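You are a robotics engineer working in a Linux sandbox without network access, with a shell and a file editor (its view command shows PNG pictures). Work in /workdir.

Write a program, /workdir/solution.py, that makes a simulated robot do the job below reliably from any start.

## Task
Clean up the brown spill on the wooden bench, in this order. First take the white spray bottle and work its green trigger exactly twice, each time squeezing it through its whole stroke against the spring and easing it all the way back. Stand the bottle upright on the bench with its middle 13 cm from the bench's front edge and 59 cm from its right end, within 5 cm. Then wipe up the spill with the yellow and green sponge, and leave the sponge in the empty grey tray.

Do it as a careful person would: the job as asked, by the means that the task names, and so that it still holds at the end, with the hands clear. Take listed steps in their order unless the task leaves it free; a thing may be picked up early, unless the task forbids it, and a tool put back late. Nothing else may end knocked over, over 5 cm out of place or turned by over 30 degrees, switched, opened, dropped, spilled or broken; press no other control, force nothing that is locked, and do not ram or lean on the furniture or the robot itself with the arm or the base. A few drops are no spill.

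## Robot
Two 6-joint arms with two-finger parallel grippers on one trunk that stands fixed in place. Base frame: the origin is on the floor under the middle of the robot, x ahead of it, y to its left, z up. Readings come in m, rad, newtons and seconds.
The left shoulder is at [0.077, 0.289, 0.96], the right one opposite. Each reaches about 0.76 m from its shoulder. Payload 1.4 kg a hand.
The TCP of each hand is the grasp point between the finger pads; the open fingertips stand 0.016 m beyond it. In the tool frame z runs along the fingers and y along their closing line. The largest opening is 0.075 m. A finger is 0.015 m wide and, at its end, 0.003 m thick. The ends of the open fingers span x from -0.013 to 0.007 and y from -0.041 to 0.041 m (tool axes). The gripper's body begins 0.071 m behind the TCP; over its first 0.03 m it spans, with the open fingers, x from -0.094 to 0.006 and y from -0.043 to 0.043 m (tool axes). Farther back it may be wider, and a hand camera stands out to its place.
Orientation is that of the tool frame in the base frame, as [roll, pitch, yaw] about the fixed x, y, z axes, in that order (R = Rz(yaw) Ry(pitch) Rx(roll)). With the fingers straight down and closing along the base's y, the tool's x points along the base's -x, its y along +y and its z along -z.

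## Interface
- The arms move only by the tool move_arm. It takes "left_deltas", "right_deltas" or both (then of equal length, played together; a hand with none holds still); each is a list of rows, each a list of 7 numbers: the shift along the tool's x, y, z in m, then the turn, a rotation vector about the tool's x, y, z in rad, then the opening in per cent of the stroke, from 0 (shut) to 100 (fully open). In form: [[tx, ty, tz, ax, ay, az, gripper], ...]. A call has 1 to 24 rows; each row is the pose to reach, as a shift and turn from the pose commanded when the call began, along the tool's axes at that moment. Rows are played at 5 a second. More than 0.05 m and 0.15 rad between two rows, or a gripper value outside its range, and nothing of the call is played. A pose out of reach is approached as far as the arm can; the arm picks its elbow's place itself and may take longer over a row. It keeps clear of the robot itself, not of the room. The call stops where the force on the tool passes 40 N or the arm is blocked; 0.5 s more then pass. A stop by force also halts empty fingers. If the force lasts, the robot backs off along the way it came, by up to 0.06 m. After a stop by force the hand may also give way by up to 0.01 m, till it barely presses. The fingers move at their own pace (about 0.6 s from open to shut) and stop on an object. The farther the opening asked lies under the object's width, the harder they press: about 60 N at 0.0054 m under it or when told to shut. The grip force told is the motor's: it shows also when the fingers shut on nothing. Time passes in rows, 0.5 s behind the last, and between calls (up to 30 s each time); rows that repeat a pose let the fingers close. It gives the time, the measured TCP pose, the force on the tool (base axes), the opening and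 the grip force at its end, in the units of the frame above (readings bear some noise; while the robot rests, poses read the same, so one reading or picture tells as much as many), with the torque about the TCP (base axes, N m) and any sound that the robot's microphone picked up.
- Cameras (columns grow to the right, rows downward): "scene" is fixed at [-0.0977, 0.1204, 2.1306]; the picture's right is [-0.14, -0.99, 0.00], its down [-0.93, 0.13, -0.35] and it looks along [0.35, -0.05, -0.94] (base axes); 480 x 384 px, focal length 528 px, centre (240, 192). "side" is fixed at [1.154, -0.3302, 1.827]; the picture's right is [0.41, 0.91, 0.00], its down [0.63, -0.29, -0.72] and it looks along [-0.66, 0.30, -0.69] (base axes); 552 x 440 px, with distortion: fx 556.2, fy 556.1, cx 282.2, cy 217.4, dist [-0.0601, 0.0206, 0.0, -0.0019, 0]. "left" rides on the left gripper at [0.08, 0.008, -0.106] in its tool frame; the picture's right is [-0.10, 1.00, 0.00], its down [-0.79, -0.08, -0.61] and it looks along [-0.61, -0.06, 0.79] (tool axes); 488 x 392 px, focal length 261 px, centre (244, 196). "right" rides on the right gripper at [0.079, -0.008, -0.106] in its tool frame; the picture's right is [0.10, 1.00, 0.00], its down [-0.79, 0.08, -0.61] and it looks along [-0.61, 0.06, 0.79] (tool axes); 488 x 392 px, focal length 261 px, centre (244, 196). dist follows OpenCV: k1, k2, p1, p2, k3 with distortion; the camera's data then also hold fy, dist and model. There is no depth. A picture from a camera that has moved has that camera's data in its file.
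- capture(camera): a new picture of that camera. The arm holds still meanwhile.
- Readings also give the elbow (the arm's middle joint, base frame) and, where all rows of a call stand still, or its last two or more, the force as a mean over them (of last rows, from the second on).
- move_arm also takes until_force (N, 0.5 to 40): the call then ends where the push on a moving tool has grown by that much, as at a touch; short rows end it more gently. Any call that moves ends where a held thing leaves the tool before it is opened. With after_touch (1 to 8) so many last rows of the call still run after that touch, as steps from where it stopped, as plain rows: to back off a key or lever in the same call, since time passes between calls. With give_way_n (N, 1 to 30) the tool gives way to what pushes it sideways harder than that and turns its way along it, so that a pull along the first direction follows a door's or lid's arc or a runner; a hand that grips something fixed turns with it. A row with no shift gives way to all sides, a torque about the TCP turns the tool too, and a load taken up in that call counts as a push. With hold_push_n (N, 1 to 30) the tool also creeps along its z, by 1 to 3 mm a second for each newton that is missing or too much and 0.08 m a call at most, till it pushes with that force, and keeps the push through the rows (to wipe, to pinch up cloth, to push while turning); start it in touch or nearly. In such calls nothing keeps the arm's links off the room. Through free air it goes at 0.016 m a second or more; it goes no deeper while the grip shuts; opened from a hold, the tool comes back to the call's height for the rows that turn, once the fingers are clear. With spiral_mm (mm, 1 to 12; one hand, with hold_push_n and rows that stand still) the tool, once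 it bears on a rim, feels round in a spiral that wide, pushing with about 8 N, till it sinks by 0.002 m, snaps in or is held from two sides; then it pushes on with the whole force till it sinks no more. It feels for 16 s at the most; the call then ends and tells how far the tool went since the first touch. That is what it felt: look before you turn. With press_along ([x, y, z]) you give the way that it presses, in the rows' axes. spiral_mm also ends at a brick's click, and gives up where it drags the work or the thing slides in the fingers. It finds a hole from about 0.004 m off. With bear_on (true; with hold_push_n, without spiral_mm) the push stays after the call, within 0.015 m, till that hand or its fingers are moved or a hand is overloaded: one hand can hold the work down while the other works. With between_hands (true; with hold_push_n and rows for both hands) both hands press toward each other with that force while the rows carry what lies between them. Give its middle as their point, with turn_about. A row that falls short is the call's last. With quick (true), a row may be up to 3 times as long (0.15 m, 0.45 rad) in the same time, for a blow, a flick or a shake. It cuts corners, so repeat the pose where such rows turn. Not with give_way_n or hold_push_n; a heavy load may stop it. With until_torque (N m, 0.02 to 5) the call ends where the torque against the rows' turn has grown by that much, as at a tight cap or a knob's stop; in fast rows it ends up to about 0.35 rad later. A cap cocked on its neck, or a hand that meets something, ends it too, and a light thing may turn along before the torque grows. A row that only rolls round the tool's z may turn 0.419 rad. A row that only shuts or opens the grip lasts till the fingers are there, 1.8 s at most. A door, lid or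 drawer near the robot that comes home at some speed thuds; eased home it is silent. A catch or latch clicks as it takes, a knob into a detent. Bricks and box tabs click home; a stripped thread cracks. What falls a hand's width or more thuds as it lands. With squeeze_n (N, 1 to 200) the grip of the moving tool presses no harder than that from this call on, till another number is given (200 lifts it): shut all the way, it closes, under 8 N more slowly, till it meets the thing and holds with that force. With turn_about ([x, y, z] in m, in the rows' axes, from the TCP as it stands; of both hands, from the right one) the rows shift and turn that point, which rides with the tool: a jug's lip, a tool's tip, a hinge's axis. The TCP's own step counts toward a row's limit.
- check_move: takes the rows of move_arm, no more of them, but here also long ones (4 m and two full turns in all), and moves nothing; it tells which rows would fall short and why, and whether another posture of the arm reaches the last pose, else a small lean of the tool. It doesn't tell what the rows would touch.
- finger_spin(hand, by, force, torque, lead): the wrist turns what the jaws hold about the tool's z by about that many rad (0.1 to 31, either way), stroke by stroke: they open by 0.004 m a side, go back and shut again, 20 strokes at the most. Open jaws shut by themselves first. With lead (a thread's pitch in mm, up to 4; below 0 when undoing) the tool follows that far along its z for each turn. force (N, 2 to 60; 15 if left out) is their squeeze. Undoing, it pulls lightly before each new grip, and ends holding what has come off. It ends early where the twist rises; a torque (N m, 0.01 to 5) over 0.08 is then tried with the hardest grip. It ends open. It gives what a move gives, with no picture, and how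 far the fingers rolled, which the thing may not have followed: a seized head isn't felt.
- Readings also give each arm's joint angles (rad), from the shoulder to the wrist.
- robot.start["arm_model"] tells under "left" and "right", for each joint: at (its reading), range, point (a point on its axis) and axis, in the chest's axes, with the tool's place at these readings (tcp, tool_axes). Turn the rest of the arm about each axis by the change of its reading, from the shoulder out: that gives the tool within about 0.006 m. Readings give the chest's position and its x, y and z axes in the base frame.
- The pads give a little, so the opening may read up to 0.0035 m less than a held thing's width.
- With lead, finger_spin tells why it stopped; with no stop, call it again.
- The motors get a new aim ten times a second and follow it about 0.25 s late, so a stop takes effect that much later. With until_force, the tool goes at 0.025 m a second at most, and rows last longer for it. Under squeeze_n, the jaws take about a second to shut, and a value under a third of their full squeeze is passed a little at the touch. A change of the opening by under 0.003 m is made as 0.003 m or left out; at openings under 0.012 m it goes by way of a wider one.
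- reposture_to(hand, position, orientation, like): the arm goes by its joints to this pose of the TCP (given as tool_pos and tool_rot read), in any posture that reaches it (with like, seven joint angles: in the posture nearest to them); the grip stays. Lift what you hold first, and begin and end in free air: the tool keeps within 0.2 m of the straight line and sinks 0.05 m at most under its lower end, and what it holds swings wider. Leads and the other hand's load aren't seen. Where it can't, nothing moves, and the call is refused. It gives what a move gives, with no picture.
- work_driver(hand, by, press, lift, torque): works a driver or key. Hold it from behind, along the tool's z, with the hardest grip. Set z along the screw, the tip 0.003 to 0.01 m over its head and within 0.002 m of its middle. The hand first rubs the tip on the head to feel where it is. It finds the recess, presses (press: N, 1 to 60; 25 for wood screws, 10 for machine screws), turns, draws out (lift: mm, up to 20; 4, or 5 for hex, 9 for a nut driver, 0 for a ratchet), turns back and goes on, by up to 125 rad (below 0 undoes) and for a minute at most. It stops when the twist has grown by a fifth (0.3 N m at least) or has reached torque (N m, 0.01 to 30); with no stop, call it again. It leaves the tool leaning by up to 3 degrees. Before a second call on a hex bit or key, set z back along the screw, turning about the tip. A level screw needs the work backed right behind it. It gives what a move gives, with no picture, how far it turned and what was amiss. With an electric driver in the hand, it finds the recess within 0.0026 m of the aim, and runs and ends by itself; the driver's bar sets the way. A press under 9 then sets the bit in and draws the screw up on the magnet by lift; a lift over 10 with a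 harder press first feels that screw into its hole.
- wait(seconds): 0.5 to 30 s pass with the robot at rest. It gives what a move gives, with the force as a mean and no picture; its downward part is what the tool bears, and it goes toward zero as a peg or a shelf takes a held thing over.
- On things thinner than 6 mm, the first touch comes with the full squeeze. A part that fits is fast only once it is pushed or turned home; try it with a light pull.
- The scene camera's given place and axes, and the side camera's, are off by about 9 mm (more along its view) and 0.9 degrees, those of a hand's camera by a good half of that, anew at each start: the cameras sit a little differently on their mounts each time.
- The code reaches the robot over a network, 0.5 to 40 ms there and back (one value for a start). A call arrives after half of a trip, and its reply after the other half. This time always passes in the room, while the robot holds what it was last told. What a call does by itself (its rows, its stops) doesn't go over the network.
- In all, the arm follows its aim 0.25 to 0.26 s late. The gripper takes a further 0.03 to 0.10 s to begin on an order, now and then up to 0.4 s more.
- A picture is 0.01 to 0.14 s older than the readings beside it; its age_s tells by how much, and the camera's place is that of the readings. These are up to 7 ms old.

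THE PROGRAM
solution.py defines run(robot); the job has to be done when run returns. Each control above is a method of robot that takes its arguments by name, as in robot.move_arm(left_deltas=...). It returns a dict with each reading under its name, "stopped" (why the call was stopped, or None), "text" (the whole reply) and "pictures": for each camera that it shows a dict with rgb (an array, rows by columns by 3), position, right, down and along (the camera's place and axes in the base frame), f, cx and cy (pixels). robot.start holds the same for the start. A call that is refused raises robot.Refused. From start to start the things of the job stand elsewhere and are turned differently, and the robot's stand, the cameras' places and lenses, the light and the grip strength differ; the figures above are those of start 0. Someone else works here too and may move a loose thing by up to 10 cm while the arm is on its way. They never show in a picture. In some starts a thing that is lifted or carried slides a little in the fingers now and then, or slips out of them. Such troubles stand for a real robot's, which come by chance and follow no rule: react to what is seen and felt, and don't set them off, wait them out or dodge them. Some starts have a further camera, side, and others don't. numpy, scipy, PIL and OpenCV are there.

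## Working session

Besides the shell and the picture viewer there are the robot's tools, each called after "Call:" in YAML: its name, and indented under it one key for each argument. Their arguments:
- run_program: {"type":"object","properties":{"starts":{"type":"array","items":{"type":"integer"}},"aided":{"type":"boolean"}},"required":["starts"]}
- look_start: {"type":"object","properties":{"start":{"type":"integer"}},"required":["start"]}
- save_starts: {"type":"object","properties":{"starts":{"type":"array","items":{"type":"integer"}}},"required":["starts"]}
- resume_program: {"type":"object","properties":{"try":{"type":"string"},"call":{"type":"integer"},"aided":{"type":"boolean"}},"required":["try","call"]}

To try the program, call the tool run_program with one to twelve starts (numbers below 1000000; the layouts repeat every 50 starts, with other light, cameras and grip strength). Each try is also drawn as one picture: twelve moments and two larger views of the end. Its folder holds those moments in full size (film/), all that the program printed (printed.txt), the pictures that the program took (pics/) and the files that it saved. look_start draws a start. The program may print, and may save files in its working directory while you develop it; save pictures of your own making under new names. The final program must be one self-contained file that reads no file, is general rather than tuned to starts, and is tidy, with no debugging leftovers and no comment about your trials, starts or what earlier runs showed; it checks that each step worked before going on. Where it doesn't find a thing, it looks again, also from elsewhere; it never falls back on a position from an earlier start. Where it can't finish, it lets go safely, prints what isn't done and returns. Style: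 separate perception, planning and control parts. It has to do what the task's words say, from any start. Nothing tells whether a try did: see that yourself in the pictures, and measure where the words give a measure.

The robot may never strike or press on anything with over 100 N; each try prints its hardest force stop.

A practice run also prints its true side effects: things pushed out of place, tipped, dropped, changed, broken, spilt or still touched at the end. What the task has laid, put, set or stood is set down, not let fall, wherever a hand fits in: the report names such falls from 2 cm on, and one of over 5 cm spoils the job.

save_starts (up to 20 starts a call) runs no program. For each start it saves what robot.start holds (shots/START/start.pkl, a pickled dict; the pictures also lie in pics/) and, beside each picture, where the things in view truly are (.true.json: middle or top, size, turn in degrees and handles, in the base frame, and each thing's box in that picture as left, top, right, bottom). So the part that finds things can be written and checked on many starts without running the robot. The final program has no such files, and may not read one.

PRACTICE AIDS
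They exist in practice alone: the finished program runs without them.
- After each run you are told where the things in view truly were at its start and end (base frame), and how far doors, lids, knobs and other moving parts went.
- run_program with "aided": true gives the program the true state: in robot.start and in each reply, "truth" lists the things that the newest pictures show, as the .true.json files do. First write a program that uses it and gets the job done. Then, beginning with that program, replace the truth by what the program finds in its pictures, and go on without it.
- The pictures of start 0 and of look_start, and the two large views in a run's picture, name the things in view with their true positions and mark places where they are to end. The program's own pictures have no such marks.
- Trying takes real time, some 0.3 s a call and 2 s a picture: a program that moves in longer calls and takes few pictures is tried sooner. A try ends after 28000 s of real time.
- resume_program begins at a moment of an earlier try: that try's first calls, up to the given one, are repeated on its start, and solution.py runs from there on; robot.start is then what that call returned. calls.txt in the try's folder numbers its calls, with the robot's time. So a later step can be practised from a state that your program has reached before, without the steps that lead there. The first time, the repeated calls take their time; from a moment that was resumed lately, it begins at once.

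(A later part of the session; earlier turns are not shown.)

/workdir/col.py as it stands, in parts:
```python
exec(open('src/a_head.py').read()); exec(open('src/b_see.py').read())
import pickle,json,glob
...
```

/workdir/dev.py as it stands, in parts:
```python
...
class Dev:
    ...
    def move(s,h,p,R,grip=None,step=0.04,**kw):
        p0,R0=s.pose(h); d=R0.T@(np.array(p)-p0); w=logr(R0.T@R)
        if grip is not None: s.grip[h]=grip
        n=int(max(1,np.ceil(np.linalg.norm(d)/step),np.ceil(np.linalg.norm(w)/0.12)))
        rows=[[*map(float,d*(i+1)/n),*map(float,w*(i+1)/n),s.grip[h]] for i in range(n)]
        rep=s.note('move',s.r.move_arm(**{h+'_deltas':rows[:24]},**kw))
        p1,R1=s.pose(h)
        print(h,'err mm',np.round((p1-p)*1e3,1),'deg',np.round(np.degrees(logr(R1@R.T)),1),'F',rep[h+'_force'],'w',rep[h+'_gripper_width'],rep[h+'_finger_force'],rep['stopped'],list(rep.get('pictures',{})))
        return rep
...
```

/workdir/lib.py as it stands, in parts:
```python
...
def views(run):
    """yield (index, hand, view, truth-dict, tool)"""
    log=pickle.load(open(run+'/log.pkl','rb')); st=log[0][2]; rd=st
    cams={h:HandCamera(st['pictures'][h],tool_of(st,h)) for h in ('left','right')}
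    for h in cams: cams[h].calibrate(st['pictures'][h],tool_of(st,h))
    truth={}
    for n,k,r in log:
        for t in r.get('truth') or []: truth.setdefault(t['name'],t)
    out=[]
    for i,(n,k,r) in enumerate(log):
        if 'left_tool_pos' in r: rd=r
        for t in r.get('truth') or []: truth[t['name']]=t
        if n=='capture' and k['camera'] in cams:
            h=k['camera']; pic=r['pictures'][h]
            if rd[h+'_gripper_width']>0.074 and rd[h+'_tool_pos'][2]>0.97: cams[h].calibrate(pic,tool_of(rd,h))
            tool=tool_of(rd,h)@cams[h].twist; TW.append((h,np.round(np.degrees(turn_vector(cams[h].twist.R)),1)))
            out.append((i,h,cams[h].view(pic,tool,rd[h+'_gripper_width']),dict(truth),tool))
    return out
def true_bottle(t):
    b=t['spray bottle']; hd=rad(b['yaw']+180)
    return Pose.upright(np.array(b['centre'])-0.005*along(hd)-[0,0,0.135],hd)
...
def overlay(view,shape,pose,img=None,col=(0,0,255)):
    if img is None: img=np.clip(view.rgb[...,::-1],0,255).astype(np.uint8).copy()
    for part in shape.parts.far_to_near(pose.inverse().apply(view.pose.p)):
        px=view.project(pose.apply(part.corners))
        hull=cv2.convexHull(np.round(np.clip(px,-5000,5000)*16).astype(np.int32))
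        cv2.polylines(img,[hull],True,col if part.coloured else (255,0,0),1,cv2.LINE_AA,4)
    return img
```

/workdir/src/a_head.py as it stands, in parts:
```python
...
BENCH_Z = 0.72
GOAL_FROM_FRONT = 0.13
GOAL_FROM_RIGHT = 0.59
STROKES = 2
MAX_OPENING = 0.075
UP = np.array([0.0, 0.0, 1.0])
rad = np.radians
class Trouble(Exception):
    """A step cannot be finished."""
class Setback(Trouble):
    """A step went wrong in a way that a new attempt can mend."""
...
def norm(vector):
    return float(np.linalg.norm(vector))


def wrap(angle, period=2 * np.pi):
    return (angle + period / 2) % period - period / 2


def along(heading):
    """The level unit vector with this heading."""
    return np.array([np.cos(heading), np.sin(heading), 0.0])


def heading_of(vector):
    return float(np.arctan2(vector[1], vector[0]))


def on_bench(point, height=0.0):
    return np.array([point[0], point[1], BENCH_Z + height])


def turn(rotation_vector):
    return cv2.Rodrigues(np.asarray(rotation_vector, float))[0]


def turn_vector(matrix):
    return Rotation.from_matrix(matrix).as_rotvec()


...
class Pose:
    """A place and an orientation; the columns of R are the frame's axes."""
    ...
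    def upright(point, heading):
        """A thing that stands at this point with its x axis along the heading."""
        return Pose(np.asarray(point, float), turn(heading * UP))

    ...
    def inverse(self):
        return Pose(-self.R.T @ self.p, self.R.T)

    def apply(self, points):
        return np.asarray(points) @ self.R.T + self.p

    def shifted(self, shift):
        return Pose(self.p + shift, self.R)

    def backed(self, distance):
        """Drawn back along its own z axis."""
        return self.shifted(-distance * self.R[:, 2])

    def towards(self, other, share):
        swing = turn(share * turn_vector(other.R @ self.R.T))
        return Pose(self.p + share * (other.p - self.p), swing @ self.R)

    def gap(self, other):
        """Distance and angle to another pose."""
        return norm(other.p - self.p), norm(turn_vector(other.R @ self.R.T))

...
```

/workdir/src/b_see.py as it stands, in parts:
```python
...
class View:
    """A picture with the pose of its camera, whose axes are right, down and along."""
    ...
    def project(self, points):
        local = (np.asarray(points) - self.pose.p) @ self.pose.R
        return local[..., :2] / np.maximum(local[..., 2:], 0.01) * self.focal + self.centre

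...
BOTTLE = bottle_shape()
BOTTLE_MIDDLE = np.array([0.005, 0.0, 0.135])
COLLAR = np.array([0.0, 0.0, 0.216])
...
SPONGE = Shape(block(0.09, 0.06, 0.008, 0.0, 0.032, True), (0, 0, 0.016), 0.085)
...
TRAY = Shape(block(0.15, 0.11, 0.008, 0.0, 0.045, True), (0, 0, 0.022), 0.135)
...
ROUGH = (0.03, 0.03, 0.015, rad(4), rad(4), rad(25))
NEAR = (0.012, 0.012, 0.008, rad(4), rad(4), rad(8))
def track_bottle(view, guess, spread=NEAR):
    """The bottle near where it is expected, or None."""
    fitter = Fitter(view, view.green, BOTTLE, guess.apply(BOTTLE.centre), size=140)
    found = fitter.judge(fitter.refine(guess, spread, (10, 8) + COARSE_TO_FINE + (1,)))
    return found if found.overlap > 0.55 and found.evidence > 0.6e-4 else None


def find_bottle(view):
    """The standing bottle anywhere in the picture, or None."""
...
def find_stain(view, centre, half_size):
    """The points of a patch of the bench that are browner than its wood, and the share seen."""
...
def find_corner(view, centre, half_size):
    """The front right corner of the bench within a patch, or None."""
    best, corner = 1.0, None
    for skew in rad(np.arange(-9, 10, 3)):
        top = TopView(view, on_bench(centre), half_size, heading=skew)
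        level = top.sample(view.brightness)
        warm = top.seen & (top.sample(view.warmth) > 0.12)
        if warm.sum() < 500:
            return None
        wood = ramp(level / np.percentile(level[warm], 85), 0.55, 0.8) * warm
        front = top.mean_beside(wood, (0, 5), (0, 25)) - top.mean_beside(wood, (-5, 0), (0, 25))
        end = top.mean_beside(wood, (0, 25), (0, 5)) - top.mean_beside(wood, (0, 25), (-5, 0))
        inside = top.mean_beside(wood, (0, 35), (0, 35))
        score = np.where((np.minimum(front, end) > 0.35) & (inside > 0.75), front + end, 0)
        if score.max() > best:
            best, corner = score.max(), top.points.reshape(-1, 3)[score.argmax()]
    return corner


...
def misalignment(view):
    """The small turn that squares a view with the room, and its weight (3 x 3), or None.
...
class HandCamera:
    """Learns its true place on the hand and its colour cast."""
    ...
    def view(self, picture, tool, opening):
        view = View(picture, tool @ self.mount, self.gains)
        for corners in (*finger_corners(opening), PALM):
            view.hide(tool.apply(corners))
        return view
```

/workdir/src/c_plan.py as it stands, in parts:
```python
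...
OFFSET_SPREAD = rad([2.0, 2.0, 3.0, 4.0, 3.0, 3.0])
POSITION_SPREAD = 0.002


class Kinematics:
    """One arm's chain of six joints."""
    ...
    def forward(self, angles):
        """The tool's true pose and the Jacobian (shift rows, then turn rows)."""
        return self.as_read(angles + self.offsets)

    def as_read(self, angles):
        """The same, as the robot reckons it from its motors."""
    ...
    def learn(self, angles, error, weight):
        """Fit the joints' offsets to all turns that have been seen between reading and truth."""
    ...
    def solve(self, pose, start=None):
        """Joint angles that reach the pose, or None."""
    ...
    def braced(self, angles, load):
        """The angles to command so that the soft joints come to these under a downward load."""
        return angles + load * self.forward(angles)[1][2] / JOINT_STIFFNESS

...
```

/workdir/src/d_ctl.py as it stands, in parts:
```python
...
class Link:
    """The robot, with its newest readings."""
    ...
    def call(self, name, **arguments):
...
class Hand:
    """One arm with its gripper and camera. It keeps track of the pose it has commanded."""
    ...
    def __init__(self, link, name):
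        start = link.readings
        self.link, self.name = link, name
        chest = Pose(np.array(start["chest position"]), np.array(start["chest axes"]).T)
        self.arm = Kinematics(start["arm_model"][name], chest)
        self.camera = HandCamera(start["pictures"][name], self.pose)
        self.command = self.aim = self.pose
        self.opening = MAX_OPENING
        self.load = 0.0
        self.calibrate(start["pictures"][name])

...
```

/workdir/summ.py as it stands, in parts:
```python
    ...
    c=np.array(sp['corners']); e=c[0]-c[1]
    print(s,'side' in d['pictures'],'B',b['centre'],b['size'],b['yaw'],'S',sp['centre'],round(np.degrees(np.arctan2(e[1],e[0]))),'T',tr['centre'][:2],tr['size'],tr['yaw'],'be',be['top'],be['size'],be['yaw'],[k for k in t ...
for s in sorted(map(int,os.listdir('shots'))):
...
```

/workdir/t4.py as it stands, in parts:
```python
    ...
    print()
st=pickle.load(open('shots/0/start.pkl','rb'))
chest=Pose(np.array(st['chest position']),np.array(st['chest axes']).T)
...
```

```bash
cd /workdir && python - <<'EOF'
s=open('src/b_see.py').read()
s=s.replace("(np.minimum(front, end) > 0.35)","(np.minimum(front, end) > 0.55)")
open('src/b_see.py','w').write(s)

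s=open('src/c_plan.py').read().rstrip('\n')
s+='''


def lookout(target, heading, dip, distance, elevation=rad(15)):
    """The hand's pose that has the target before its camera, this far off the fingers' line."""
    offset = CAMERA_PLACE + distance * np.array([-np.sin(elevation), 0, np.cos(elevation)])
    return Pose.tool(target, heading, dip) @ Pose(-offset, np.eye(3))


def within_reach(arm, poses):
    return (pose for pose in poses if arm.room(pose) > 0.05)


def corner_lookouts(arm, corner):
    """Close views of a corner; steep ones along the bench's end depend least on the height."""
    choices = itertools.product(rad([-30, -45, -60]), rad(np.arange(40, 75, 5)))
    choices = sorted(choices, key=lambda choice: -np.sin(choice[0]) / np.tan(choice[1] - rad(12)))
    target = corner + (0.01, 0.015, 0)
    return within_reach(arm, (lookout(target, *choice, 0.23, rad(12)) for choice in choices))


def bottle_lookouts(arm, site):
    """Views from high up, over the part of the bench that the right hand can reach."""
    for distance, shift in itertools.product((0.33, 0.42), (-0.13, -0.28, 0.02)):
        target = on_bench((site.front + 0.12, site.spill[1] + shift), COLLAR[2])
        yield from within_reach(arm, (lookout(target, rad(heading), rad(55), distance)
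                                      for heading in (20, 55, -15)))


def bottle_close_ups(arm, bottle):
    """Close views from above the bottle's top, those that show it from its side first."""
    def awkwardness(choice):
        heading, dip = choice
        hidden = max(0.65 - abs(np.sin(heading - bottle.heading)), 0)
        return 10 * hidden + abs(heading - rad(20)) + 3 * (rad(45) - dip)

    choices = itertools.product(rad(np.arange(-40, 81, 15)), rad([45, 35]))
    target = on_bench(bottle.p, 0.24)
    return within_reach(arm, (lookout(target, *choice, 0.22)
                              for choice in sorted(choices, key=awkwardness)))


@dataclass
class Site:
    """The places that stay put."""

    front: float
    right_end: float
    stain: np.ndarray

    @property
    def spill(self):
        return self.stain.mean(0)

    @property
    def goal(self):
        return on_bench((self.front + GOAL_FROM_FRONT, self.right_end + GOAL_FROM_RIGHT))

    @property
    def spraying(self):
        """The bottle beside the spill, aimed at it."""
        return Pose.upright(self.spill - 0.16 * along(SPRAY_HEADING), SPRAY_HEADING)


@dataclass(frozen=True, eq=False)
class Grip:
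    """A way to take hold of the bottle."""

    tool: Pose          # in the bottle's frame
    opening: float      # on the way in
    width: float        # once shut

    def on(self, bottle):
        return Pose(bottle.apply(self.tool.p), turn(bottle.heading * UP) @ self.tool.R)

    def strain(self, arm, bottle):
        """Small where the arm has room to close in and lift, endless where it has none."""
        tool = self.on(bottle)
        if abs(heading_of(tool.R[:, 2])) > rad(110):
            return np.inf
        room = min(arm.room(tool, BOTTLE_WEIGHT), arm.room(tool.backed(STANDOFF)))
        return 0.04 / room if room > 0.04 else np.inf


def head_grip(heading, dip, ahead):
    return Grip(Pose.tool((ahead, 0, 0.252), rad(heading), rad(dip)), MAX_OPENING, 0.024)


def neck_grip(heading):
    """From the side, narrow enough to pass between neck and trigger."""
    return Grip(Pose.tool((0, 0, 0.191), rad(heading), rad(10)), 0.053, 0.030)


BOTTLE_WEIGHT = 7.5
STANDOFF = 0.075
SPRAY_HEADING = rad(68)
SPRAY_GRIP = head_grip(0, 40, 0.0)
GRIPS = (SPRAY_GRIP, head_grip(0, 25, 0.0), head_grip(180, 40, 0.01), head_grip(180, 25, 0.01),
         neck_grip(90), neck_grip(-90))
PINCH = Grip(Pose.tool((0.016, 0.002, 0.202), rad(-90), 0), MAX_OPENING, 0.052)


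class TurnPlanner:
    """Finds the fewest and easiest regrips at one spot that lead to the grip for spraying."""

    HEADINGS = rad(np.arange(0, 360, 10))
    REGRIP_COST = 1.5

    def __init__(self, arm, spot):
        self.arm = arm
        self.stands = [Pose.upright(spot, heading) for heading in self.HEADINGS]

    @cached_property
    def costs(self):
        """For each grip and each heading: the cost of standing the bottle so and going on."""
        strain = np.array([[grip.strain(self.arm, stand) for stand in self.stands]
                           for grip in GRIPS])
        onward = strain[0]
        for _ in range(2):
            carried = (strain + onward).min(1, keepdims=True)
            onward = np.minimum(onward, (strain + self.REGRIP_COST + carried).min(0))
        return strain + onward

    def next_step(self, bottle):
        """The grip to take now, and where to stand the bottle with it (None: spray)."""
        if np.isfinite(SPRAY_GRIP.strain(self.arm, bottle)):
            return SPRAY_GRIP, None
        totals = np.array([[grip.strain(self.arm, bottle)] for grip in GRIPS]) + self.costs
        if not np.isfinite(totals.min()):
            raise Trouble("the bottle is out of reach")
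        grip, stand = np.unravel_index(totals.argmin(), totals.shape)
        return GRIPS[grip], self.stands[stand]


def easiest_grip(arm, bottle):
    grip = min(GRIPS, key=lambda grip: grip.strain(arm, bottle))
    if not np.isfinite(grip.strain(arm, bottle)):
        raise Trouble("the bottle is out of reach")
    return grip


def easiest_stand(arm, grip, middle):
    """The bottle with its middle at this place, turned as suits the arm."""
    stands = (Pose.upright(middle - BOTTLE_MIDDLE[0] * along(heading), heading)
              for heading in TurnPlanner.HEADINGS)
    return min(stands, key=lambda stand: grip.strain(arm, stand))


'''
s=s.replace("POSITION_SPREAD = 0.002\n","POSITION_SPREAD = 0.002\nCAMERA_PLACE = np.array([0.08, 0.0, -0.106])\n")
open('src/c_plan.py','w').write(s)

s=open('src/d_ctl.py').read()
a=s.index('        self.camera = HandCamera'); 
s=s[:a]+'''        self.camera = HandCamera(start["pictures"][name], self.pose_as_read)
        self.command, self.aimed_angles = self.pose_as_read, self.angles
        self.opening = MAX_OPENING
        self.load = 0.0
        self.calibrate(start["pictures"][name])

    def reading(self, what):
        return self.link.readings[f"{self.name}_{what}"]

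    @property
    def width(self):
        return self.reading("gripper_width")

    @property
    def angles(self):
        return np.array(self.reading("joint angles"))[self.arm.joints]

    @property
    def pose_as_read(self):
        axes = Rotation.from_euler("xyz", self.reading("tool_rot")).as_matrix()
        return Pose(np.array(self.reading("tool_pos")), axes)

    @property
    def pose(self):
        """The reading, corrected for the joints' offsets."""
        true, read = self.arm.forward(self.angles)[0], self.arm.as_read(self.angles)[0]
        return true @ read.inverse() @ self.pose_as_read

    @property
    def aim(self):
        return self.arm.forward(self.aimed_angles)[0]

    def calibrate(self, picture):
        self.camera.calibrate(picture)
        seen = misalignment(self.camera.view(picture, self.pose_as_read, self.width))
        if seen:
            self.arm.learn(self.angles, *seen)

    def look(self, calibrate=False):
        picture = self.link.call("capture", camera=self.name)["pictures"][self.name]
        if calibrate:
            self.calibrate(picture)
        return self.camera.view(picture, self.pose, self.width)

    def move(self, goal, speed=0.2, load=None, opening=None, **options):
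        """Go to a pose, easing in and out; the load and the opening change on the way."""
        distance, angle = self.aim.gap(goal)
        load = self.load if load is None else load
        opening = self.opening if opening is None else opening
        effort = distance + 0.3 * angle + 0.005 * abs(load - self.load)
        count = int(np.ceil(1.4 * 5 * effort / speed)) + 1
        shares = np.linspace(0, 1, count + 1)[1:]
        shares = 0.2 * shares + 0.4 * (1 - np.cos(np.pi * shares))
        path = self.path_to(goal, shares)
        loads = self.load + shares * (load - self.load)
        openings = self.opening + shares * (opening - self.opening)
        self.follow(path, loads, openings, **options)

    def path_to(self, goal, shares):
        """Joint angles along the straight line, or evenly between both ends if that is barred."""
        path, aim = [self.aimed_angles], self.aim
        for share in shares:
            path.append(self.arm.solve(aim.towards(goal, share), path[-1]))
            if path[-1] is None:
                last = self.arm.solve(goal)
                if last is None:
                    raise Setback(f"the {self.name} hand cannot reach {np.round(goal.p, 2)}")
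                return [path[0] + part * (last - path[0]) for part in shares]
        return path[1:]

    def follow(self, path, loads, openings, **options):
        """Play a path of joint angles."""
        steps, previous = [], self.command
        for angles, load, opening in zip(path, loads, openings):
            command = self.arm.as_read(self.arm.braced(angles, load))[0]
            distance, angle = previous.gap(command)
            count = int(max(distance / 0.045, angle / 0.135)) + 1
            steps += [(previous.towards(command, (i + 1) / count), opening) for i in range(count)]
            previous = command
        self.aimed_angles, self.load = path[-1], loads[-1]
        for first in range(0, len(steps), self.ROWS_PER_CALL):
            self.play(steps[first:first + self.ROWS_PER_CALL], **options)

    def play(self, steps, **options):
        """Send one call of commanded poses, each with its opening."""
        rows = []
        for command, opening in steps:
            local = self.command.inverse() @ command
            per_cent = np.clip(100 * opening / MAX_OPENING, 0, 100)
            rows.append([float(value) for value in (*local.p, *turn_vector(local.R), per_cent)])
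        reply = self.link.call("move_arm", **{f"{self.name}_deltas": rows}, **options)
        self.command, self.opening = steps[-1]
        if reply["stopped"]:
            self.forget_command()
            raise Setback(f"the {self.name} hand was stopped: {reply['stopped']}")

    def forget_command(self):
        """Infer the commanded pose from the readings, as after a stop."""
        self.aimed_angles = self.angles
        self.command = self.arm.as_read(self.arm.braced(self.angles, self.load))[0]

    def settle(self, goal, tolerance=0.0015, rounds=3):
        """Make up for the joints' friction, in free air."""
        for _ in range(rounds):
            pose, aim = self.pose, self.aim
            if norm(goal.p - pose.p) < tolerance:
                return
            self.move(Pose(aim.p + goal.p - pose.p, goal.R @ pose.R.T @ aim.R))

    def set_opening(self, opening, step=MAX_OPENING, **options):
        """Work the fingers alone, by at most this step a row."""
        count = int(np.ceil(abs(opening - self.opening) / step - 1e-6))
        openings = [*np.linspace(self.opening, opening, count + 1)[1:], opening, opening]
        self.play([(self.command, value) for value in openings], **options)

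    def rise_to(self, height, **options):
        """Go straight up, unless the hand is that high over the bench already."""
        if self.aim.p[2] < BENCH_Z + height - 0.002:
            self.move(Pose(on_bench(self.aim.p, height), self.aim.R), **options)

    def search(self, lookouts, detect, what):
        """Look from one pose after another until the detector finds something."""
        for pose in lookouts:
            self.move(pose)
            found = detect(self.look(calibrate=True))
            if found is not None:
                return found
        raise Trouble(f"{what} was not found")


'''
open('src/d_ctl.py','w').write(s)
EOF
cat > src/e_job.py <<'EOF'
# ======================================================================================
# The job
# ======================================================================================

PARKED = {"left": Pose.tool((0.28, 0.27, 1.06), 0, rad(70)),
          "right": Pose.tool((0.28, -0.50, 1.06), 0, rad(70))}
OVER_BOTTLE = 0.33
CARRY_HEIGHT = 0.022


def measure_corner(hand):
    """The bench's front right corner, from a far and a close look that agree."""
    far_lookouts = [Pose.tool((x, y, 1.05), rad(heading), rad(dip)) for x, y, heading, dip in (
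        (0.36, -0.58, -60, 62), (0.40, -0.62, -75, 55), (0.30, -0.45, -45, 60),
        (0.42, -0.40, -65, 70), (0.25, -0.65, -30, 55))]
    for far in far_lookouts:
        hand.move(far)
        rough = find_corner(hand.look(calibrate=True), (0.4, -0.85), (0.25, 0.35))
        if rough is None:
            continue
        for close in itertools.islice(corner_lookouts(hand.arm, rough), 2):
            hand.move(close)
            corner = find_corner(hand.look(calibrate=True), rough + (0.02, 0.02, 0), (0.13, 0.13))
            if corner is not None and norm(corner - rough) < 0.06:
                hand.move(far)
                return corner
    raise Trouble("the bench's front right corner was not found")


def survey(left, right):
    """Find the bench's edges and the spill."""
    for hand in (left, right):
        hand.move(Pose.tool((0.9 * hand.aim.p[0], hand.aim.p[1], 1.06), 0, rad(70)))
    front, right_end, _ = measure_corner(right)

    def spill_in(view):
        patches, _ = find_stain(view, (front + 0.12, 0.05), (0.1, 0.3))
        return patches[0] if patches and len(patches[0]) > 300 else None

    lookouts = [lookout(on_bench((front + 0.13, y)), rad(heading), rad(65), 0.42)
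                for y, heading in ((0.1, -20), (0.0, -45), (0.2, 0), (-0.05, -20))]
    stain = left.search(within_reach(left.arm, lookouts), spill_in, "the spill")
    left.move(PARKED["left"])
    left.look(calibrate=True)
    return Site(front, right_end, stain)


def close_in(hand, grip, bottle, standoffs, spread=NEAR):
    """Approach a grip, looking and correcting at each distance. Gives the bottle as last seen."""
    for standoff in standoffs:
        goal = grip.on(bottle).backed(standoff)
        hand.move(goal, speed=0.12, opening=grip.opening)
        hand.settle(goal)
        seen = track_bottle(hand.look(), bottle, spread)
        if seen is None:
            raise Setback("the bottle is not where it was")
        bottle, spread = seen.pose, NEAR
    goal = grip.on(bottle)
    hand.move(goal, speed=0.08)
    hand.settle(goal)
    return bottle


class BottleWork:
    """The right hand holds and moves the bottle; the left hand works its trigger."""

    def __init__(self, left, right, site):
        self.pincher, self.holder, self.site = left, right, site
        self.planner = TurnPlanner(right.arm, site.spraying.p)
        self.grip = None
        self.grip_height = 0.0
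        self.strokes = 0

    def locate(self, guess=None):
        """The standing bottle, confirmed by a close look."""
        hand = self.holder
        for attempt in range(6):
            if guess is None:
                guess = hand.search(bottle_lookouts(hand.arm, self.site), find_bottle,
                                    "the standing bottle").pose
            close_ups = list(itertools.islice(bottle_close_ups(hand.arm, guess), 1 + attempt // 2))
            if not close_ups:
                raise Trouble("the bottle is out of reach")
            hand.move(close_ups[-1])
            seen = find_bottle(hand.look(calibrate=True))
            if seen is None:
                guess = None
                continue
            distance = norm(seen.pose.apply(COLLAR) - guess.apply(COLLAR))
            if distance < 0.045 and abs(wrap(seen.pose.heading - guess.heading)) < rad(20):
                return seen.pose
            guess = seen.pose
        raise Trouble("the bottle could not be seen clearly")

    def take(self, grip, bottle):
        hand = self.holder
        ready = grip.on(bottle).backed(STANDOFF)
        hand.move(Pose(on_bench(ready.p, OVER_BOTTLE), ready.R))
        close_in(hand, grip, bottle, (STANDOFF, 0.035))
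        hand.set_opening(grip.width + 0.012)
        hand.set_opening(0.0, step=0.004)
        self.grip, self.grip_height = grip, hand.pose.p[2] - BENCH_Z
        self.check_hold()
        hand.move(hand.aim, speed=0.08, load=BOTTLE_WEIGHT)
        lifted = Pose(on_bench(hand.aim.p, self.grip_height + CARRY_HEIGHT), hand.aim.R)
        hand.move(lifted, speed=0.08)
        hand.settle(lifted, tolerance=0.004)
        self.check_hold()

    def check_hold(self):
        if abs(self.holder.width - self.grip.width) > 0.005:
            raise Setback("the bottle is not in the hand")

    def tool_for(self, stand, lift):
        tool = self.grip.on(stand)
        return Pose(on_bench(tool.p, self.grip_height + lift), tool.R)

    def carry_to(self, stand):
        goal = self.tool_for(stand, CARRY_HEIGHT)
        self.holder.move(goal, speed=0.12)
        self.holder.settle(goal, tolerance=0.004)
        self.check_hold()

    def put_down(self, stand):
        self.carry_to(stand)
        self.holder.move(self.tool_for(stand, 0.0), speed=0.05)
        self.holder.move(self.tool_for(stand, -0.002), speed=0.06, load=0.0)
        self.let_go()

    def let_go(self):
        hand = self.holder
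        hand.set_opening(self.grip.opening, step=0.005)
        hand.move(hand.aim.backed(STANDOFF), speed=0.1)
        hand.rise_to(OVER_BOTTLE, opening=MAX_OPENING)
        self.grip = None

    def take_for_spraying(self):
        """Get hold of the bottle's head from behind, standing it down turned where need be."""
        stand = None
        for _ in range(5):
            bottle = self.locate(stand)
            grip, stand = self.planner.next_step(bottle)
            self.take(grip, bottle)
            if stand is None:
                return
            self.put_down(stand)
        raise Trouble("the bottle could not be turned to the hand")

    def spray(self):
        self.carry_to(self.site.spraying)
        bottle = self.holder.pose @ self.grip.tool.inverse()
        hand = self.pincher
        ready = PINCH.on(bottle).backed(0.09)
        hand.move(ready.shifted((0, 0.1, 0.05)))
        bottle = close_in(hand, PINCH, bottle, (0.09, 0.055, 0.03, 0.015), ROUGH)
        while self.strokes < STROKES:
            self.stroke()
        hand.move(hand.aim.backed(0.09), speed=0.1)
        hand.move(ready.shifted((0, 0.1, 0.05)))
        hand.move(PARKED["left"])

    def stroke(self):
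        hand = self.pincher
        for opening in [0.068,0.065,0.062,0.059,0.056,0.053,0.050,0.047,0.044,0.047,0.05,0.053,0.056,0.059,0.062,0.065,0.068]:
            hand.set_opening(opening)
            hand.look()
            print(opening, hand.width, hand.reading("finger_force"), _truth("spray bottle trigger")["now"], _truth("spray bottle")["tilt"])
        hand.set_opening(0.075)
        self.strokes += 2

    def stand_at_goal(self):
        stand = easiest_stand(self.holder.arm, self.grip, self.site.goal)
        self.put_down(stand)
        bottle = self.locate(stand)
        print("goal error", bottle.apply(BOTTLE_MIDDLE) - self.site.goal)
        self.holder.move(PARKED["right"])


def run(robot):
    link = Link(robot)
    left, right = Hand(link, "left"), Hand(link, "right")
    site = survey(left, right)
    print("goal", site.goal, "spill", site.spill)
    bottle = BottleWork(left, right, site)
    bottle.take_for_spraying()
    bottle.spray()
    bottle.stand_at_goal()
EOF
cat > devwrap.py <<'EOF'


import pickle as _pickle, traceback as _tb
class _Rec:
    def __init__(s,robot): s._r=robot; s.start=robot.start; s.Refused=robot.Refused; s.log=[('start',{},dict(robot.start))]; s.notes=[]
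    def __getattr__(s,n):
        def f(**k):
            rep=getattr(s._r,n)(**k); s.log.append((n,k,dict(rep)))
            if rep.get('stopped'): print('   #STOP',len(s.log)-1,rep['stopped'])
            for line in rep.get('text','').split('\n'):
                if not line.startswith(('t:','left_','right_','chest','taken','left joints','right joints')): print('   #',len(s.log)-1,line[:200])
            return rep
        return f
def _truth(name):
    for n,k,r in _REC.log[::-1]:
        for t in r.get('truth') or []:
            if t['name']==name: return t
def _plain(x):
    if isinstance(x,Pose): return ('Pose',x.p,x.R)
    if isinstance(x,Sighting): return ('Sighting',x.pose.p,x.pose.R,x.overlap,x.evidence)
    if isinstance(x,View): return ('View',x.pose.p,x.pose.R,x.rgb.clip(0,255).astype(np.uint8),x.clear>0.5,x.focal,x.centre)
    if isinstance(x,(list,tuple)): return [_plain(y) for y in x]
    return x if isinstance(x,(int,float,str,np.ndarray,type(None))) else str(type(x))
_depth=[0]
def _spy(name):
    f=globals()[name]
    def g(*a):
        _depth[0]+=1
        try: out=f(*a)
        finally: _depth[0]-=1
        if _depth[0]==0: _REC.notes.append((len(_REC.log)-1,name,_plain(a),_plain(out)))
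        return out
    globals()[name]=g
for _n in ('track_bottle','find_bottle','find_sponge','find_tray','find_stain','find_corner'): _spy(_n)
_run=run
def run(robot):
    global _REC
    np.set_printoptions(suppress=True,precision=4,linewidth=200)
    _REC=_Rec(robot)
    try: _run(_REC)
    except Exception: _tb.print_exc(file=__import__('sys').stdout)
    finally:
        for n,k,r in _REC.log[1:]:
            if 'pictures' in r: r['pictures']={c:{a:b for a,b in p.items() if a!='rgb'} for c,p in (r['pictures'] or {}).items()}
        _pickle.dump(_REC.log,open('log.pkl','wb')); _pickle.dump(_REC.notes,open('notes.pkl','wb'))
EOF
cat > build.sh <<'EOF'
#!/bin/bash
cd /workdir; cat src/a_head.py src/b_see.py src/c_plan.py src/d_ctl.py src/e_job.py > solution.py
[ "$1" = final ] || cat devwrap.py >> solution.py
python -c "import ast;ast.parse(open('solution.py').read())"
EOF
chmod +x build.sh; ./build.sh; cat > t7.py <<'EOF'
from lib import *
st=pickle.load(open('shots/0/start.pkl','rb'))
chest=Pose(np.array(st['chest position']),np.array(st['chest axes']).T)
arm=Kinematics(st['arm_model']['right'],chest); L=Kinematics(st['arm_model']['left'],chest)
for be in [(0.45,0),(0.55,0.1),(0.55,0),(0.45,0.1)]:
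    site=Site(be[0]-0.13,be[1]-0.89,on_bench(np.array(be)+(0.02,-0.06))[None])
    t0=time.time(); P=TurnPlanner(arm,site.spraying.p); P.costs
    print(be,round(time.time()-t0,1),'spray strain',SPRAY_GRIP.strain(arm,site.spraying),'pinch',L.room(PINCH.on(site.spraying)),L.room(PINCH.on(site.spraying).backed(0.09)),L.room(PINCH.on(site.spraying).backed(0.09).shifted((0,0.1,0.05))),len(list(bottle_lookouts(arm,site))))
    s=''
    for h in range(0,360,20):
        b=Pose.upright(on_bench(np.array(be)+(0.03,-0.2)),rad(h)); seq=[]
        while 1:
            g,stand=P.next_step(b); seq.append(str(GRIPS.index(g)))
            if stand is None: break
            b=stand; seq.append(f'({np.degrees(b.heading):.0f})')
        s+=f' {h}:'+''.join(seq)
    print(s)
EOF
python t7.py
```

```text
(0.45, 0) 0.9 spray strain 0.09857775193755783 pinch 0.5486869128703387 0.38181093607323313 0.3886195085010393 6
 0:0 20:0 40:0 60:0 80:0 100:5(70)0 120:5(70)0 140:5(70)0 160:2(140)5(70)0 180:2(140)5(70)0 200:2(140)5(70)0 220:2(140)5(70)0 240:4(-40)0 260:4(-40)0 280:4(-40)0 300:4(-40)0 320:0 340:0
(0.55, 0.1) 0.8 spray strain 0.06668426082052814 pinch 0.468330518800951 0.2680855502219581 0.3581397876254768 6
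 0:0 20:0 40:0 60:0 80:5(70)0 100:5(70)0 120:5(70)0 140:5(70)0 160:5(70)0 180:3(150)5(70)0 200:2(-110)4(-30)0 220:2(-110)4(-30)0 240:4(-30)0 260:4(-30)0 280:4(-30)0 300:4(-30)0 320:1(0)0 340:0
(0.55, 0) 0.8 spray strain 0.10680395671594022 pinch 0.709932181827685 0.4840369385138765 0.4620252085671319 9
 0:0 20:0 40:0 60:0 80:5(60)0 100:5(60)0 120:5(60)0 140:5(60)0 160:3(130)5(60)0 180:3(130)5(60)0 200:3(130)5(60)0 220:4(-40)0 240:4(-40)0 260:4(-40)0 280:4(-40)0 300:4(-40)0 320:0 340:0
(0.45, 0.1) 0.8 spray strain 0.06448421758285032 pinch 0.3137914625510636 0.1545707925496942 0.24357953323518577 7
 0:0 20:0 40:0 60:0 80:0 100:5(80)0 120:5(80)0 140:5(80)0 160:5(80)0 180:2(-100)4(-30)0 200:2(-100)4(-30)0 220:2(-100)4(-30)0 240:4(-30)0 260:4(-30)0 280:4(-30)0 300:4(-30)0 320:0 340:0
```

Call:
run_program:
  starts: [4]
  aided: true

```text
start 4: the program ran to its end; ended at 88 s after 63 calls; force stops 0; side effects: spray is still touched; spray trigger is still touched; sponge was laid on the spill, not wiped over it; picture: runs/009_start4/film.png
truly, at the start (base frame, m): spray bottle trigger middle [0.586, -0.101, 0.945], turned to -0.0 degrees (shut 0.0, open 20.0); spray bottle middle [0.554, -0.12, 0.855], turned -150.0 degrees; bench front strip top [0.5, 0.1, 0.72], turned -90.0 degrees; sponge middle [0.412, 0.192, 0.736]; fittings tray middle [0.538, 0.422, 0.742], turned -73.0 degrees
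truly, at the end (base frame, m): spray bottle trigger middle [0.475, -0.091, 0.955], turned to 9.5 degrees (shut 0.0, open 20.0); spray bottle middle [0.462, -0.124, 0.866], turned -112.0 degrees; bench front strip top [0.5, 0.1, 0.72], turned -90.0 degrees; sponge middle [0.412, 0.192, 0.736]; fittings tray middle [0.538, 0.422, 0.742], turned -73.0 degrees; left door panel middle [0.796, -0.175, 0.78], turned 1.0 degrees; padded batten middle [0.8, -0.265, 0.743], turned -89.0 degrees; padded batten middle [0.8, 0.095, 0.743], turned -91.0 degrees
truly, parts that move: spray bottle trigger turns from 0 (shut) to 20 (open) degrees: -0 at the start, -0 to 9.5 on the way, 9.5 at the end
goal [ 0.488 -0.208  0.72 ] spill [0.5243 0.0448 0.72  ]
0.068 0.0679 0.0 -0.0 2
0.065 0.065 0.0 -0.0 1
0.062 0.0631 5.7 1.2 1
   #STOP 63 stopped in row 2 (left hand): the held thing left the tool; the commanded pose is now the measured one
   # 63 stopped in row 2 (left hand): the held thing left the tool; the commanded pose is now the measured one
Traceback (most recent call last):
  File "solution.py", line 1237, in run
    try: _run(_REC)
         ~~~~^^^^^^
  File "solution.py", line 1196, in run
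    bottle.spray()
    ~~~~~~~~~~~~^^
  File "solution.py", line 1167, in spray
    self.stroke()
    ~~~~~~~~~~~^^
  File "solution.py", line 1175, in stroke
    hand.set_opening(opening)
    ~~~~~~~~~~~~~~~~^^^^^^^^^
  File "solution.py", line 994, in set_opening
    self.play([(self.command, value) for value in openings], **options)
    ~~~~~~~~~^^^^^^^^^^^^^^^^^^^^^^^^^^^^^^^^^^^^^^^^^^^^^^^^^^^^^^^^^^
  File "solution.py", line 975, in play
    raise Setback(f"the {self.name} hand was stopped: {reply['stopped']}")
<run_path>.Setback: the left hand was stopped: stopped in row 2 (left hand): the held thing left the tool; the commanded pose is now the measured one
```

```bash
cd /workdir && cat > nv.py <<'EOF'
"""nv.py run out ncols scale [from [to]] : montage of the program's looks with the fits drawn in"""
from lib import *
import json
run,out,n,sc=sys.argv[1],sys.argv[2],int(sys.argv[3]),float(sys.argv[4])
lo=int(sys.argv[5]) if len(sys.argv)>5 else 0; hi=int(sys.argv[6]) if len(sys.argv)>6 else 10**6
def unview(v):
    V=View({'rgb':v[3],'f':v[5],'cx':v[6][0]+.5,'cy':v[6][1]+.5},Pose(v[1],v[2])); V.clear=v[4].astype(np.float32); return V
notes=pickle.load(open(run+'/notes.pkl','rb')); log=pickle.load(open(run+'/log.pkl','rb'))
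ims=[]
for i,name,a,o in notes:
    if not lo<=i<=hi: continue
    V=unview(a[0]); img=V.rgb[...,::-1].astype(np.uint8).copy(); txt=f'{i} {name}'
    t={x['name']:x for x in log[i][2].get('truth') or []}
    if o and isinstance(o,tuple) and o[0]=='Sighting':
        P=Pose(o[1],o[2]); sh={'find_sponge':SPONGE,'find_tray':TRAY}.get(name,BOTTLE); overlay(V,sh,P,img)
        txt+=f' o={o[3]:.2f} e={o[4]*1e4:.1f}'
        s=f'{i} {name} {np.round(P.apply(sh.centre),3)} h={np.degrees(P.heading):.0f} lean={np.degrees(P.lean):.1f} o={o[3]:.2f} e={o[4]*1e4:.1f}'
        if sh is BOTTLE and 'spray bottle trigger' in t:
            s+=f' pivot err {np.round(1000*(P.apply((0.0362,0,0.248))-t["spray bottle trigger"]["pivot"]))}'
            if 'spray bottle' in t: s+=f' dh={np.degrees(wrap(P.heading-rad(t["spray bottle"]["yaw"]+180))):.0f} tilt={t["spray bottle"]["tilt"]}'
        if sh is SPONGE and 'sponge' in t: s+=f' err {np.round(1000*(P.apply(sh.centre)-t["sponge"]["centre"]))}'
        if sh is TRAY and 'fittings tray' in t: s+=f' err {np.round(1000*(P.apply(sh.centre)-t["fittings tray"]["centre"]))}'
        print(s)
    elif name=='find_corner' and o is not None:
        cv2.circle(img,tuple(V.project(o).astype(int)),5,(0,0,255),1); print(i,name,o)
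    elif name=='find_stain':
        for p in o[0]:
            for q in V.project(p)[::3].astype(int): cv2.circle(img,tuple(q),0,(255,0,255),-1)
        print(i,name,[(len(p),np.round(p.mean(0)[:2],3)) for p in o[0]][:4],round(o[1],2))
    else: print(i,name,o); txt+=' NONE'
    img=cv2.resize(img,None,fx=sc,fy=sc,interpolation=cv2.INTER_AREA if sc<1 else cv2.INTER_CUBIC); cv2.putText(img,txt,(5,img.shape[0]-8),0,0.55,(0,255,255),2); ims.append(img)
H=max(i.shape[0] for i in ims); W=max(i.shape[1] for i in ims); ims=[cv2.copyMakeBorder(i,0,H-i.shape[0],0,W-i.shape[1],0) for i in ims]
while len(ims)%n: ims.append(ims[0]*0)
cv2.imwrite(out,np.vstack([np.hstack(ims[i:i+n]) for i in range(0,len(ims),n)]))
EOF
python nv.py runs/009_start4 v/m1.png 4 0.85; python - <<'EOF'
import pickle
log=pickle.load(open('/workdir/runs/009_start4/log.pkl','rb'))
print(log[-1][2]['text'])
for t in log[-2][2]['truth']: print(t)
EOF
ls runs/009_start4/pics/*.png | tail -4
```

```text
t: 87.8
left_tool_pos: [0.461, -0.1093, 0.9432]
left_tool_rot: [-2.381, 1.522, -2.78]
left_force: [-0.8, -0.5, -0.7]
left_mean force: [-1.78, 1.45, -0.45]
left_wrist_torque: [-0.27, 0.02, -0.05]
left_gripper_width: 0.0589
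left_finger_force: 10.6
left_joint angles: [0.942, 0.62, 0.0, 1.981, -0.988, 2.112, 0.054]
left_elbow: [0.1619, 0.1599, 1.175]
right_tool_pos: [0.4647, -0.109, 0.9956]
right_tool_rot: [-3.054, 0.881, -1.869]
right_force: [1.5, -1.0, -4.3]
right_mean force: [4.72, 0.21, -7.13]
right_wrist_torque: [0.38, -0.15, 0.07]
right_gripper_width: 0.0238
right_finger_force: 55.7
right_joint angles: [0.269, 0.223, 0.0, 1.682, 0.579, 0.927, -0.735]
right_elbow: [0.1359, -0.2792, 1.2171]
left joints allow a turn about the tool's z of: [2.094, -1.92]
chest position: [0.0002, 0.0, 0.9598]
chest axes: [[1.0, 0.0, -0.0001], [0.0, 1.0, 0.0], [0.0001, 0.0, 1.0]]
stopped in row 2 (left hand): the held thing left the tool; the commanded pose is now the measured one
{'name': 'spray bottle trigger', 'centre': [0.481, -0.086, 0.965], 'handles': [[0.484, -0.079, 0.96]], 'moves': 'turns', 'axis': [-0.93, 0.38, -0.02], 'pivot': [0.479, -0.089, 0.988], 'now': 1.2, 'shut_open': [0.0, 20.0]}
{'name': 'spray bottle', 'centre': [0.469, -0.121, 0.875], 'size': [0.111, 0.058, 0.27], 'yaw': -112.0, 'tilt': 1, 'foot_top_z': [0.739, 1.011]}
{'name': 'bench front strip', 'top': [0.5, 0.1, 0.72], 'size': [1.2, 0.23], 'yaw': -90.0}
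{'name': 'sponge', 'centre': [0.412, 0.192, 0.736], 'corners': [[0.462, 0.171, 0.749], [0.451, 0.23, 0.737], [0.362, 0.213, 0.723], [0.374, 0.154, 0.737]], 'top_z': 0.752}
{'name': 'fittings tray', 'centre': [0.538, 0.422, 0.742], 'size': [0.11, 0.15, 0.045], 'yaw': -73.0, 'tilt': 0, 'foot_top_z': [0.72, 0.765]}
{'name': 'left door panel', 'centre': [0.796, -0.175, 0.78], 'size': [0.301, 0.809, 0.109], 'yaw': 1.0, 'tilt': 180, 'foot_top_z': [0.725, 0.834], 'handles': [[0.683, -0.427, 0.732]]}
{'name': 'padded batten', 'centre': [0.8, -0.265, 0.743], 'size': [0.045, 0.33, 0.046], 'yaw': -89.0, 'tilt': 0, 'foot_top_z': [0.72, 0.766]}
{'name': 'padded batten', 'centre': [0.8, 0.095, 0.743], 'size': [0.045, 0.33, 0.046], 'yaw': -91.0, 'tilt': 0, 'foot_top_z': [0.72, 0.766]}
runs/009_start4/pics/064_left.png
runs/009_start4/pics/071_left.png
runs/009_start4/pics/073_left.png
runs/009_start4/pics/075_left.pngTraceback (most recent call last):
  File "/workdir/nv.py", line 14, in <module>
    if o and isinstance(o,tuple) and o[0]=='Sighting':
       ^
ValueError: The truth value of an array with more than one element is ambiguous. Use a.any() or a.all()
```

View /workdir/v/m1.png

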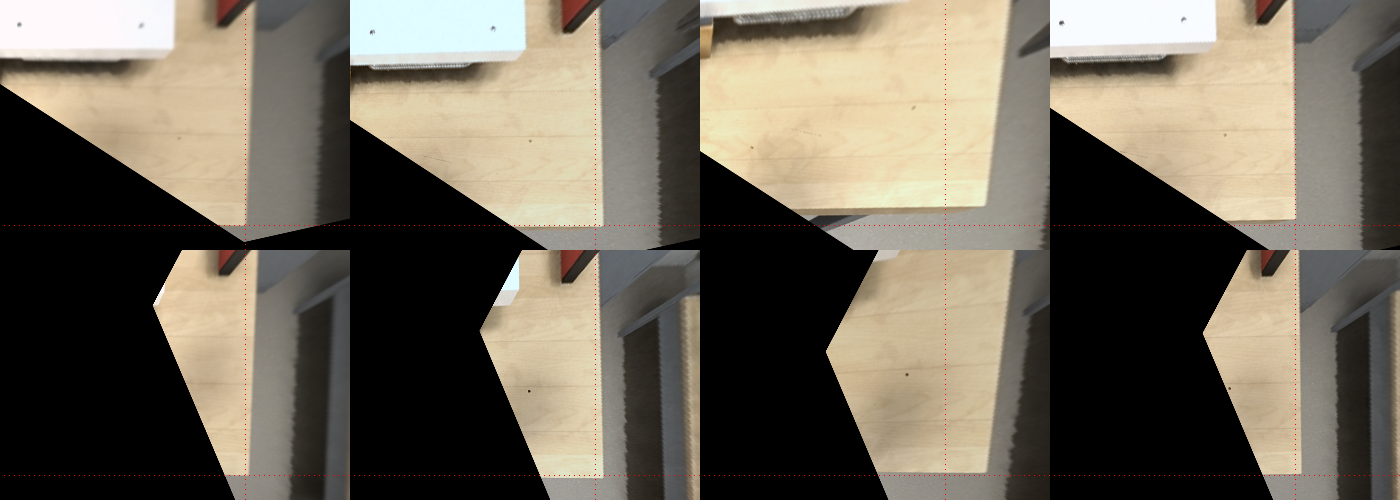

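```bash
cd /workdir && sed -i "s/if o and isinstance(o,tuple) and o\[0\]=='Sighting'/if isinstance(o,tuple) and o[0]=='Sighting'/" nv.py && python nv.py runs/009_start4 v/m1.png 4 0.85
```

```text
4 find_corner [ 0.372 -0.802  0.72 ]
6 find_corner [ 0.358 -0.798  0.72 ]
9 find_stain [(918, array([0.524, 0.045]))] 0.9
14 find_bottle [ 0.569 -0.104  0.947] h=31 lean=0.7 o=0.79 e=3.8 pivot err [ 8. 12. -1.] dh=1 tilt=0
16 find_bottle [ 0.569 -0.109  0.943] h=31 lean=1.1 o=0.89 e=9.4 pivot err [ 7.  7. -4.] dh=1 tilt=0
22 track_bottle [ 0.57  -0.109  0.948] h=30 lean=2.0 o=0.89 e=2.9 pivot err [10.  7. -1.] dh=-0 tilt=0
25 track_bottle [ 0.566 -0.108  0.947] h=30 lean=2.2 o=0.91 e=3.1 pivot err [ 6.  9. -2.] dh=0 tilt=0
40 track_bottle [ 0.464 -0.108  0.977] h=67 lean=2.2 o=0.88 e=12.1 pivot err [ 2. -3.  9.] dh=-2 tilt=1
45 track_bottle [ 0.464 -0.106  0.977] h=66 lean=2.0 o=0.90 e=12.0 pivot err [ 3. -2.  9.] dh=-3 tilt=1
48 track_bottle [ 0.465 -0.107  0.977] h=66 lean=2.3 o=0.87 e=10.7 pivot err [ 3. -2.  9.] dh=-3 tilt=1
52 track_bottle [ 0.466 -0.109  0.98 ] h=68 lean=3.8 o=0.82 e=8.6 pivot err [ 3. -2. 11.] dh=-1 tilt=1
```

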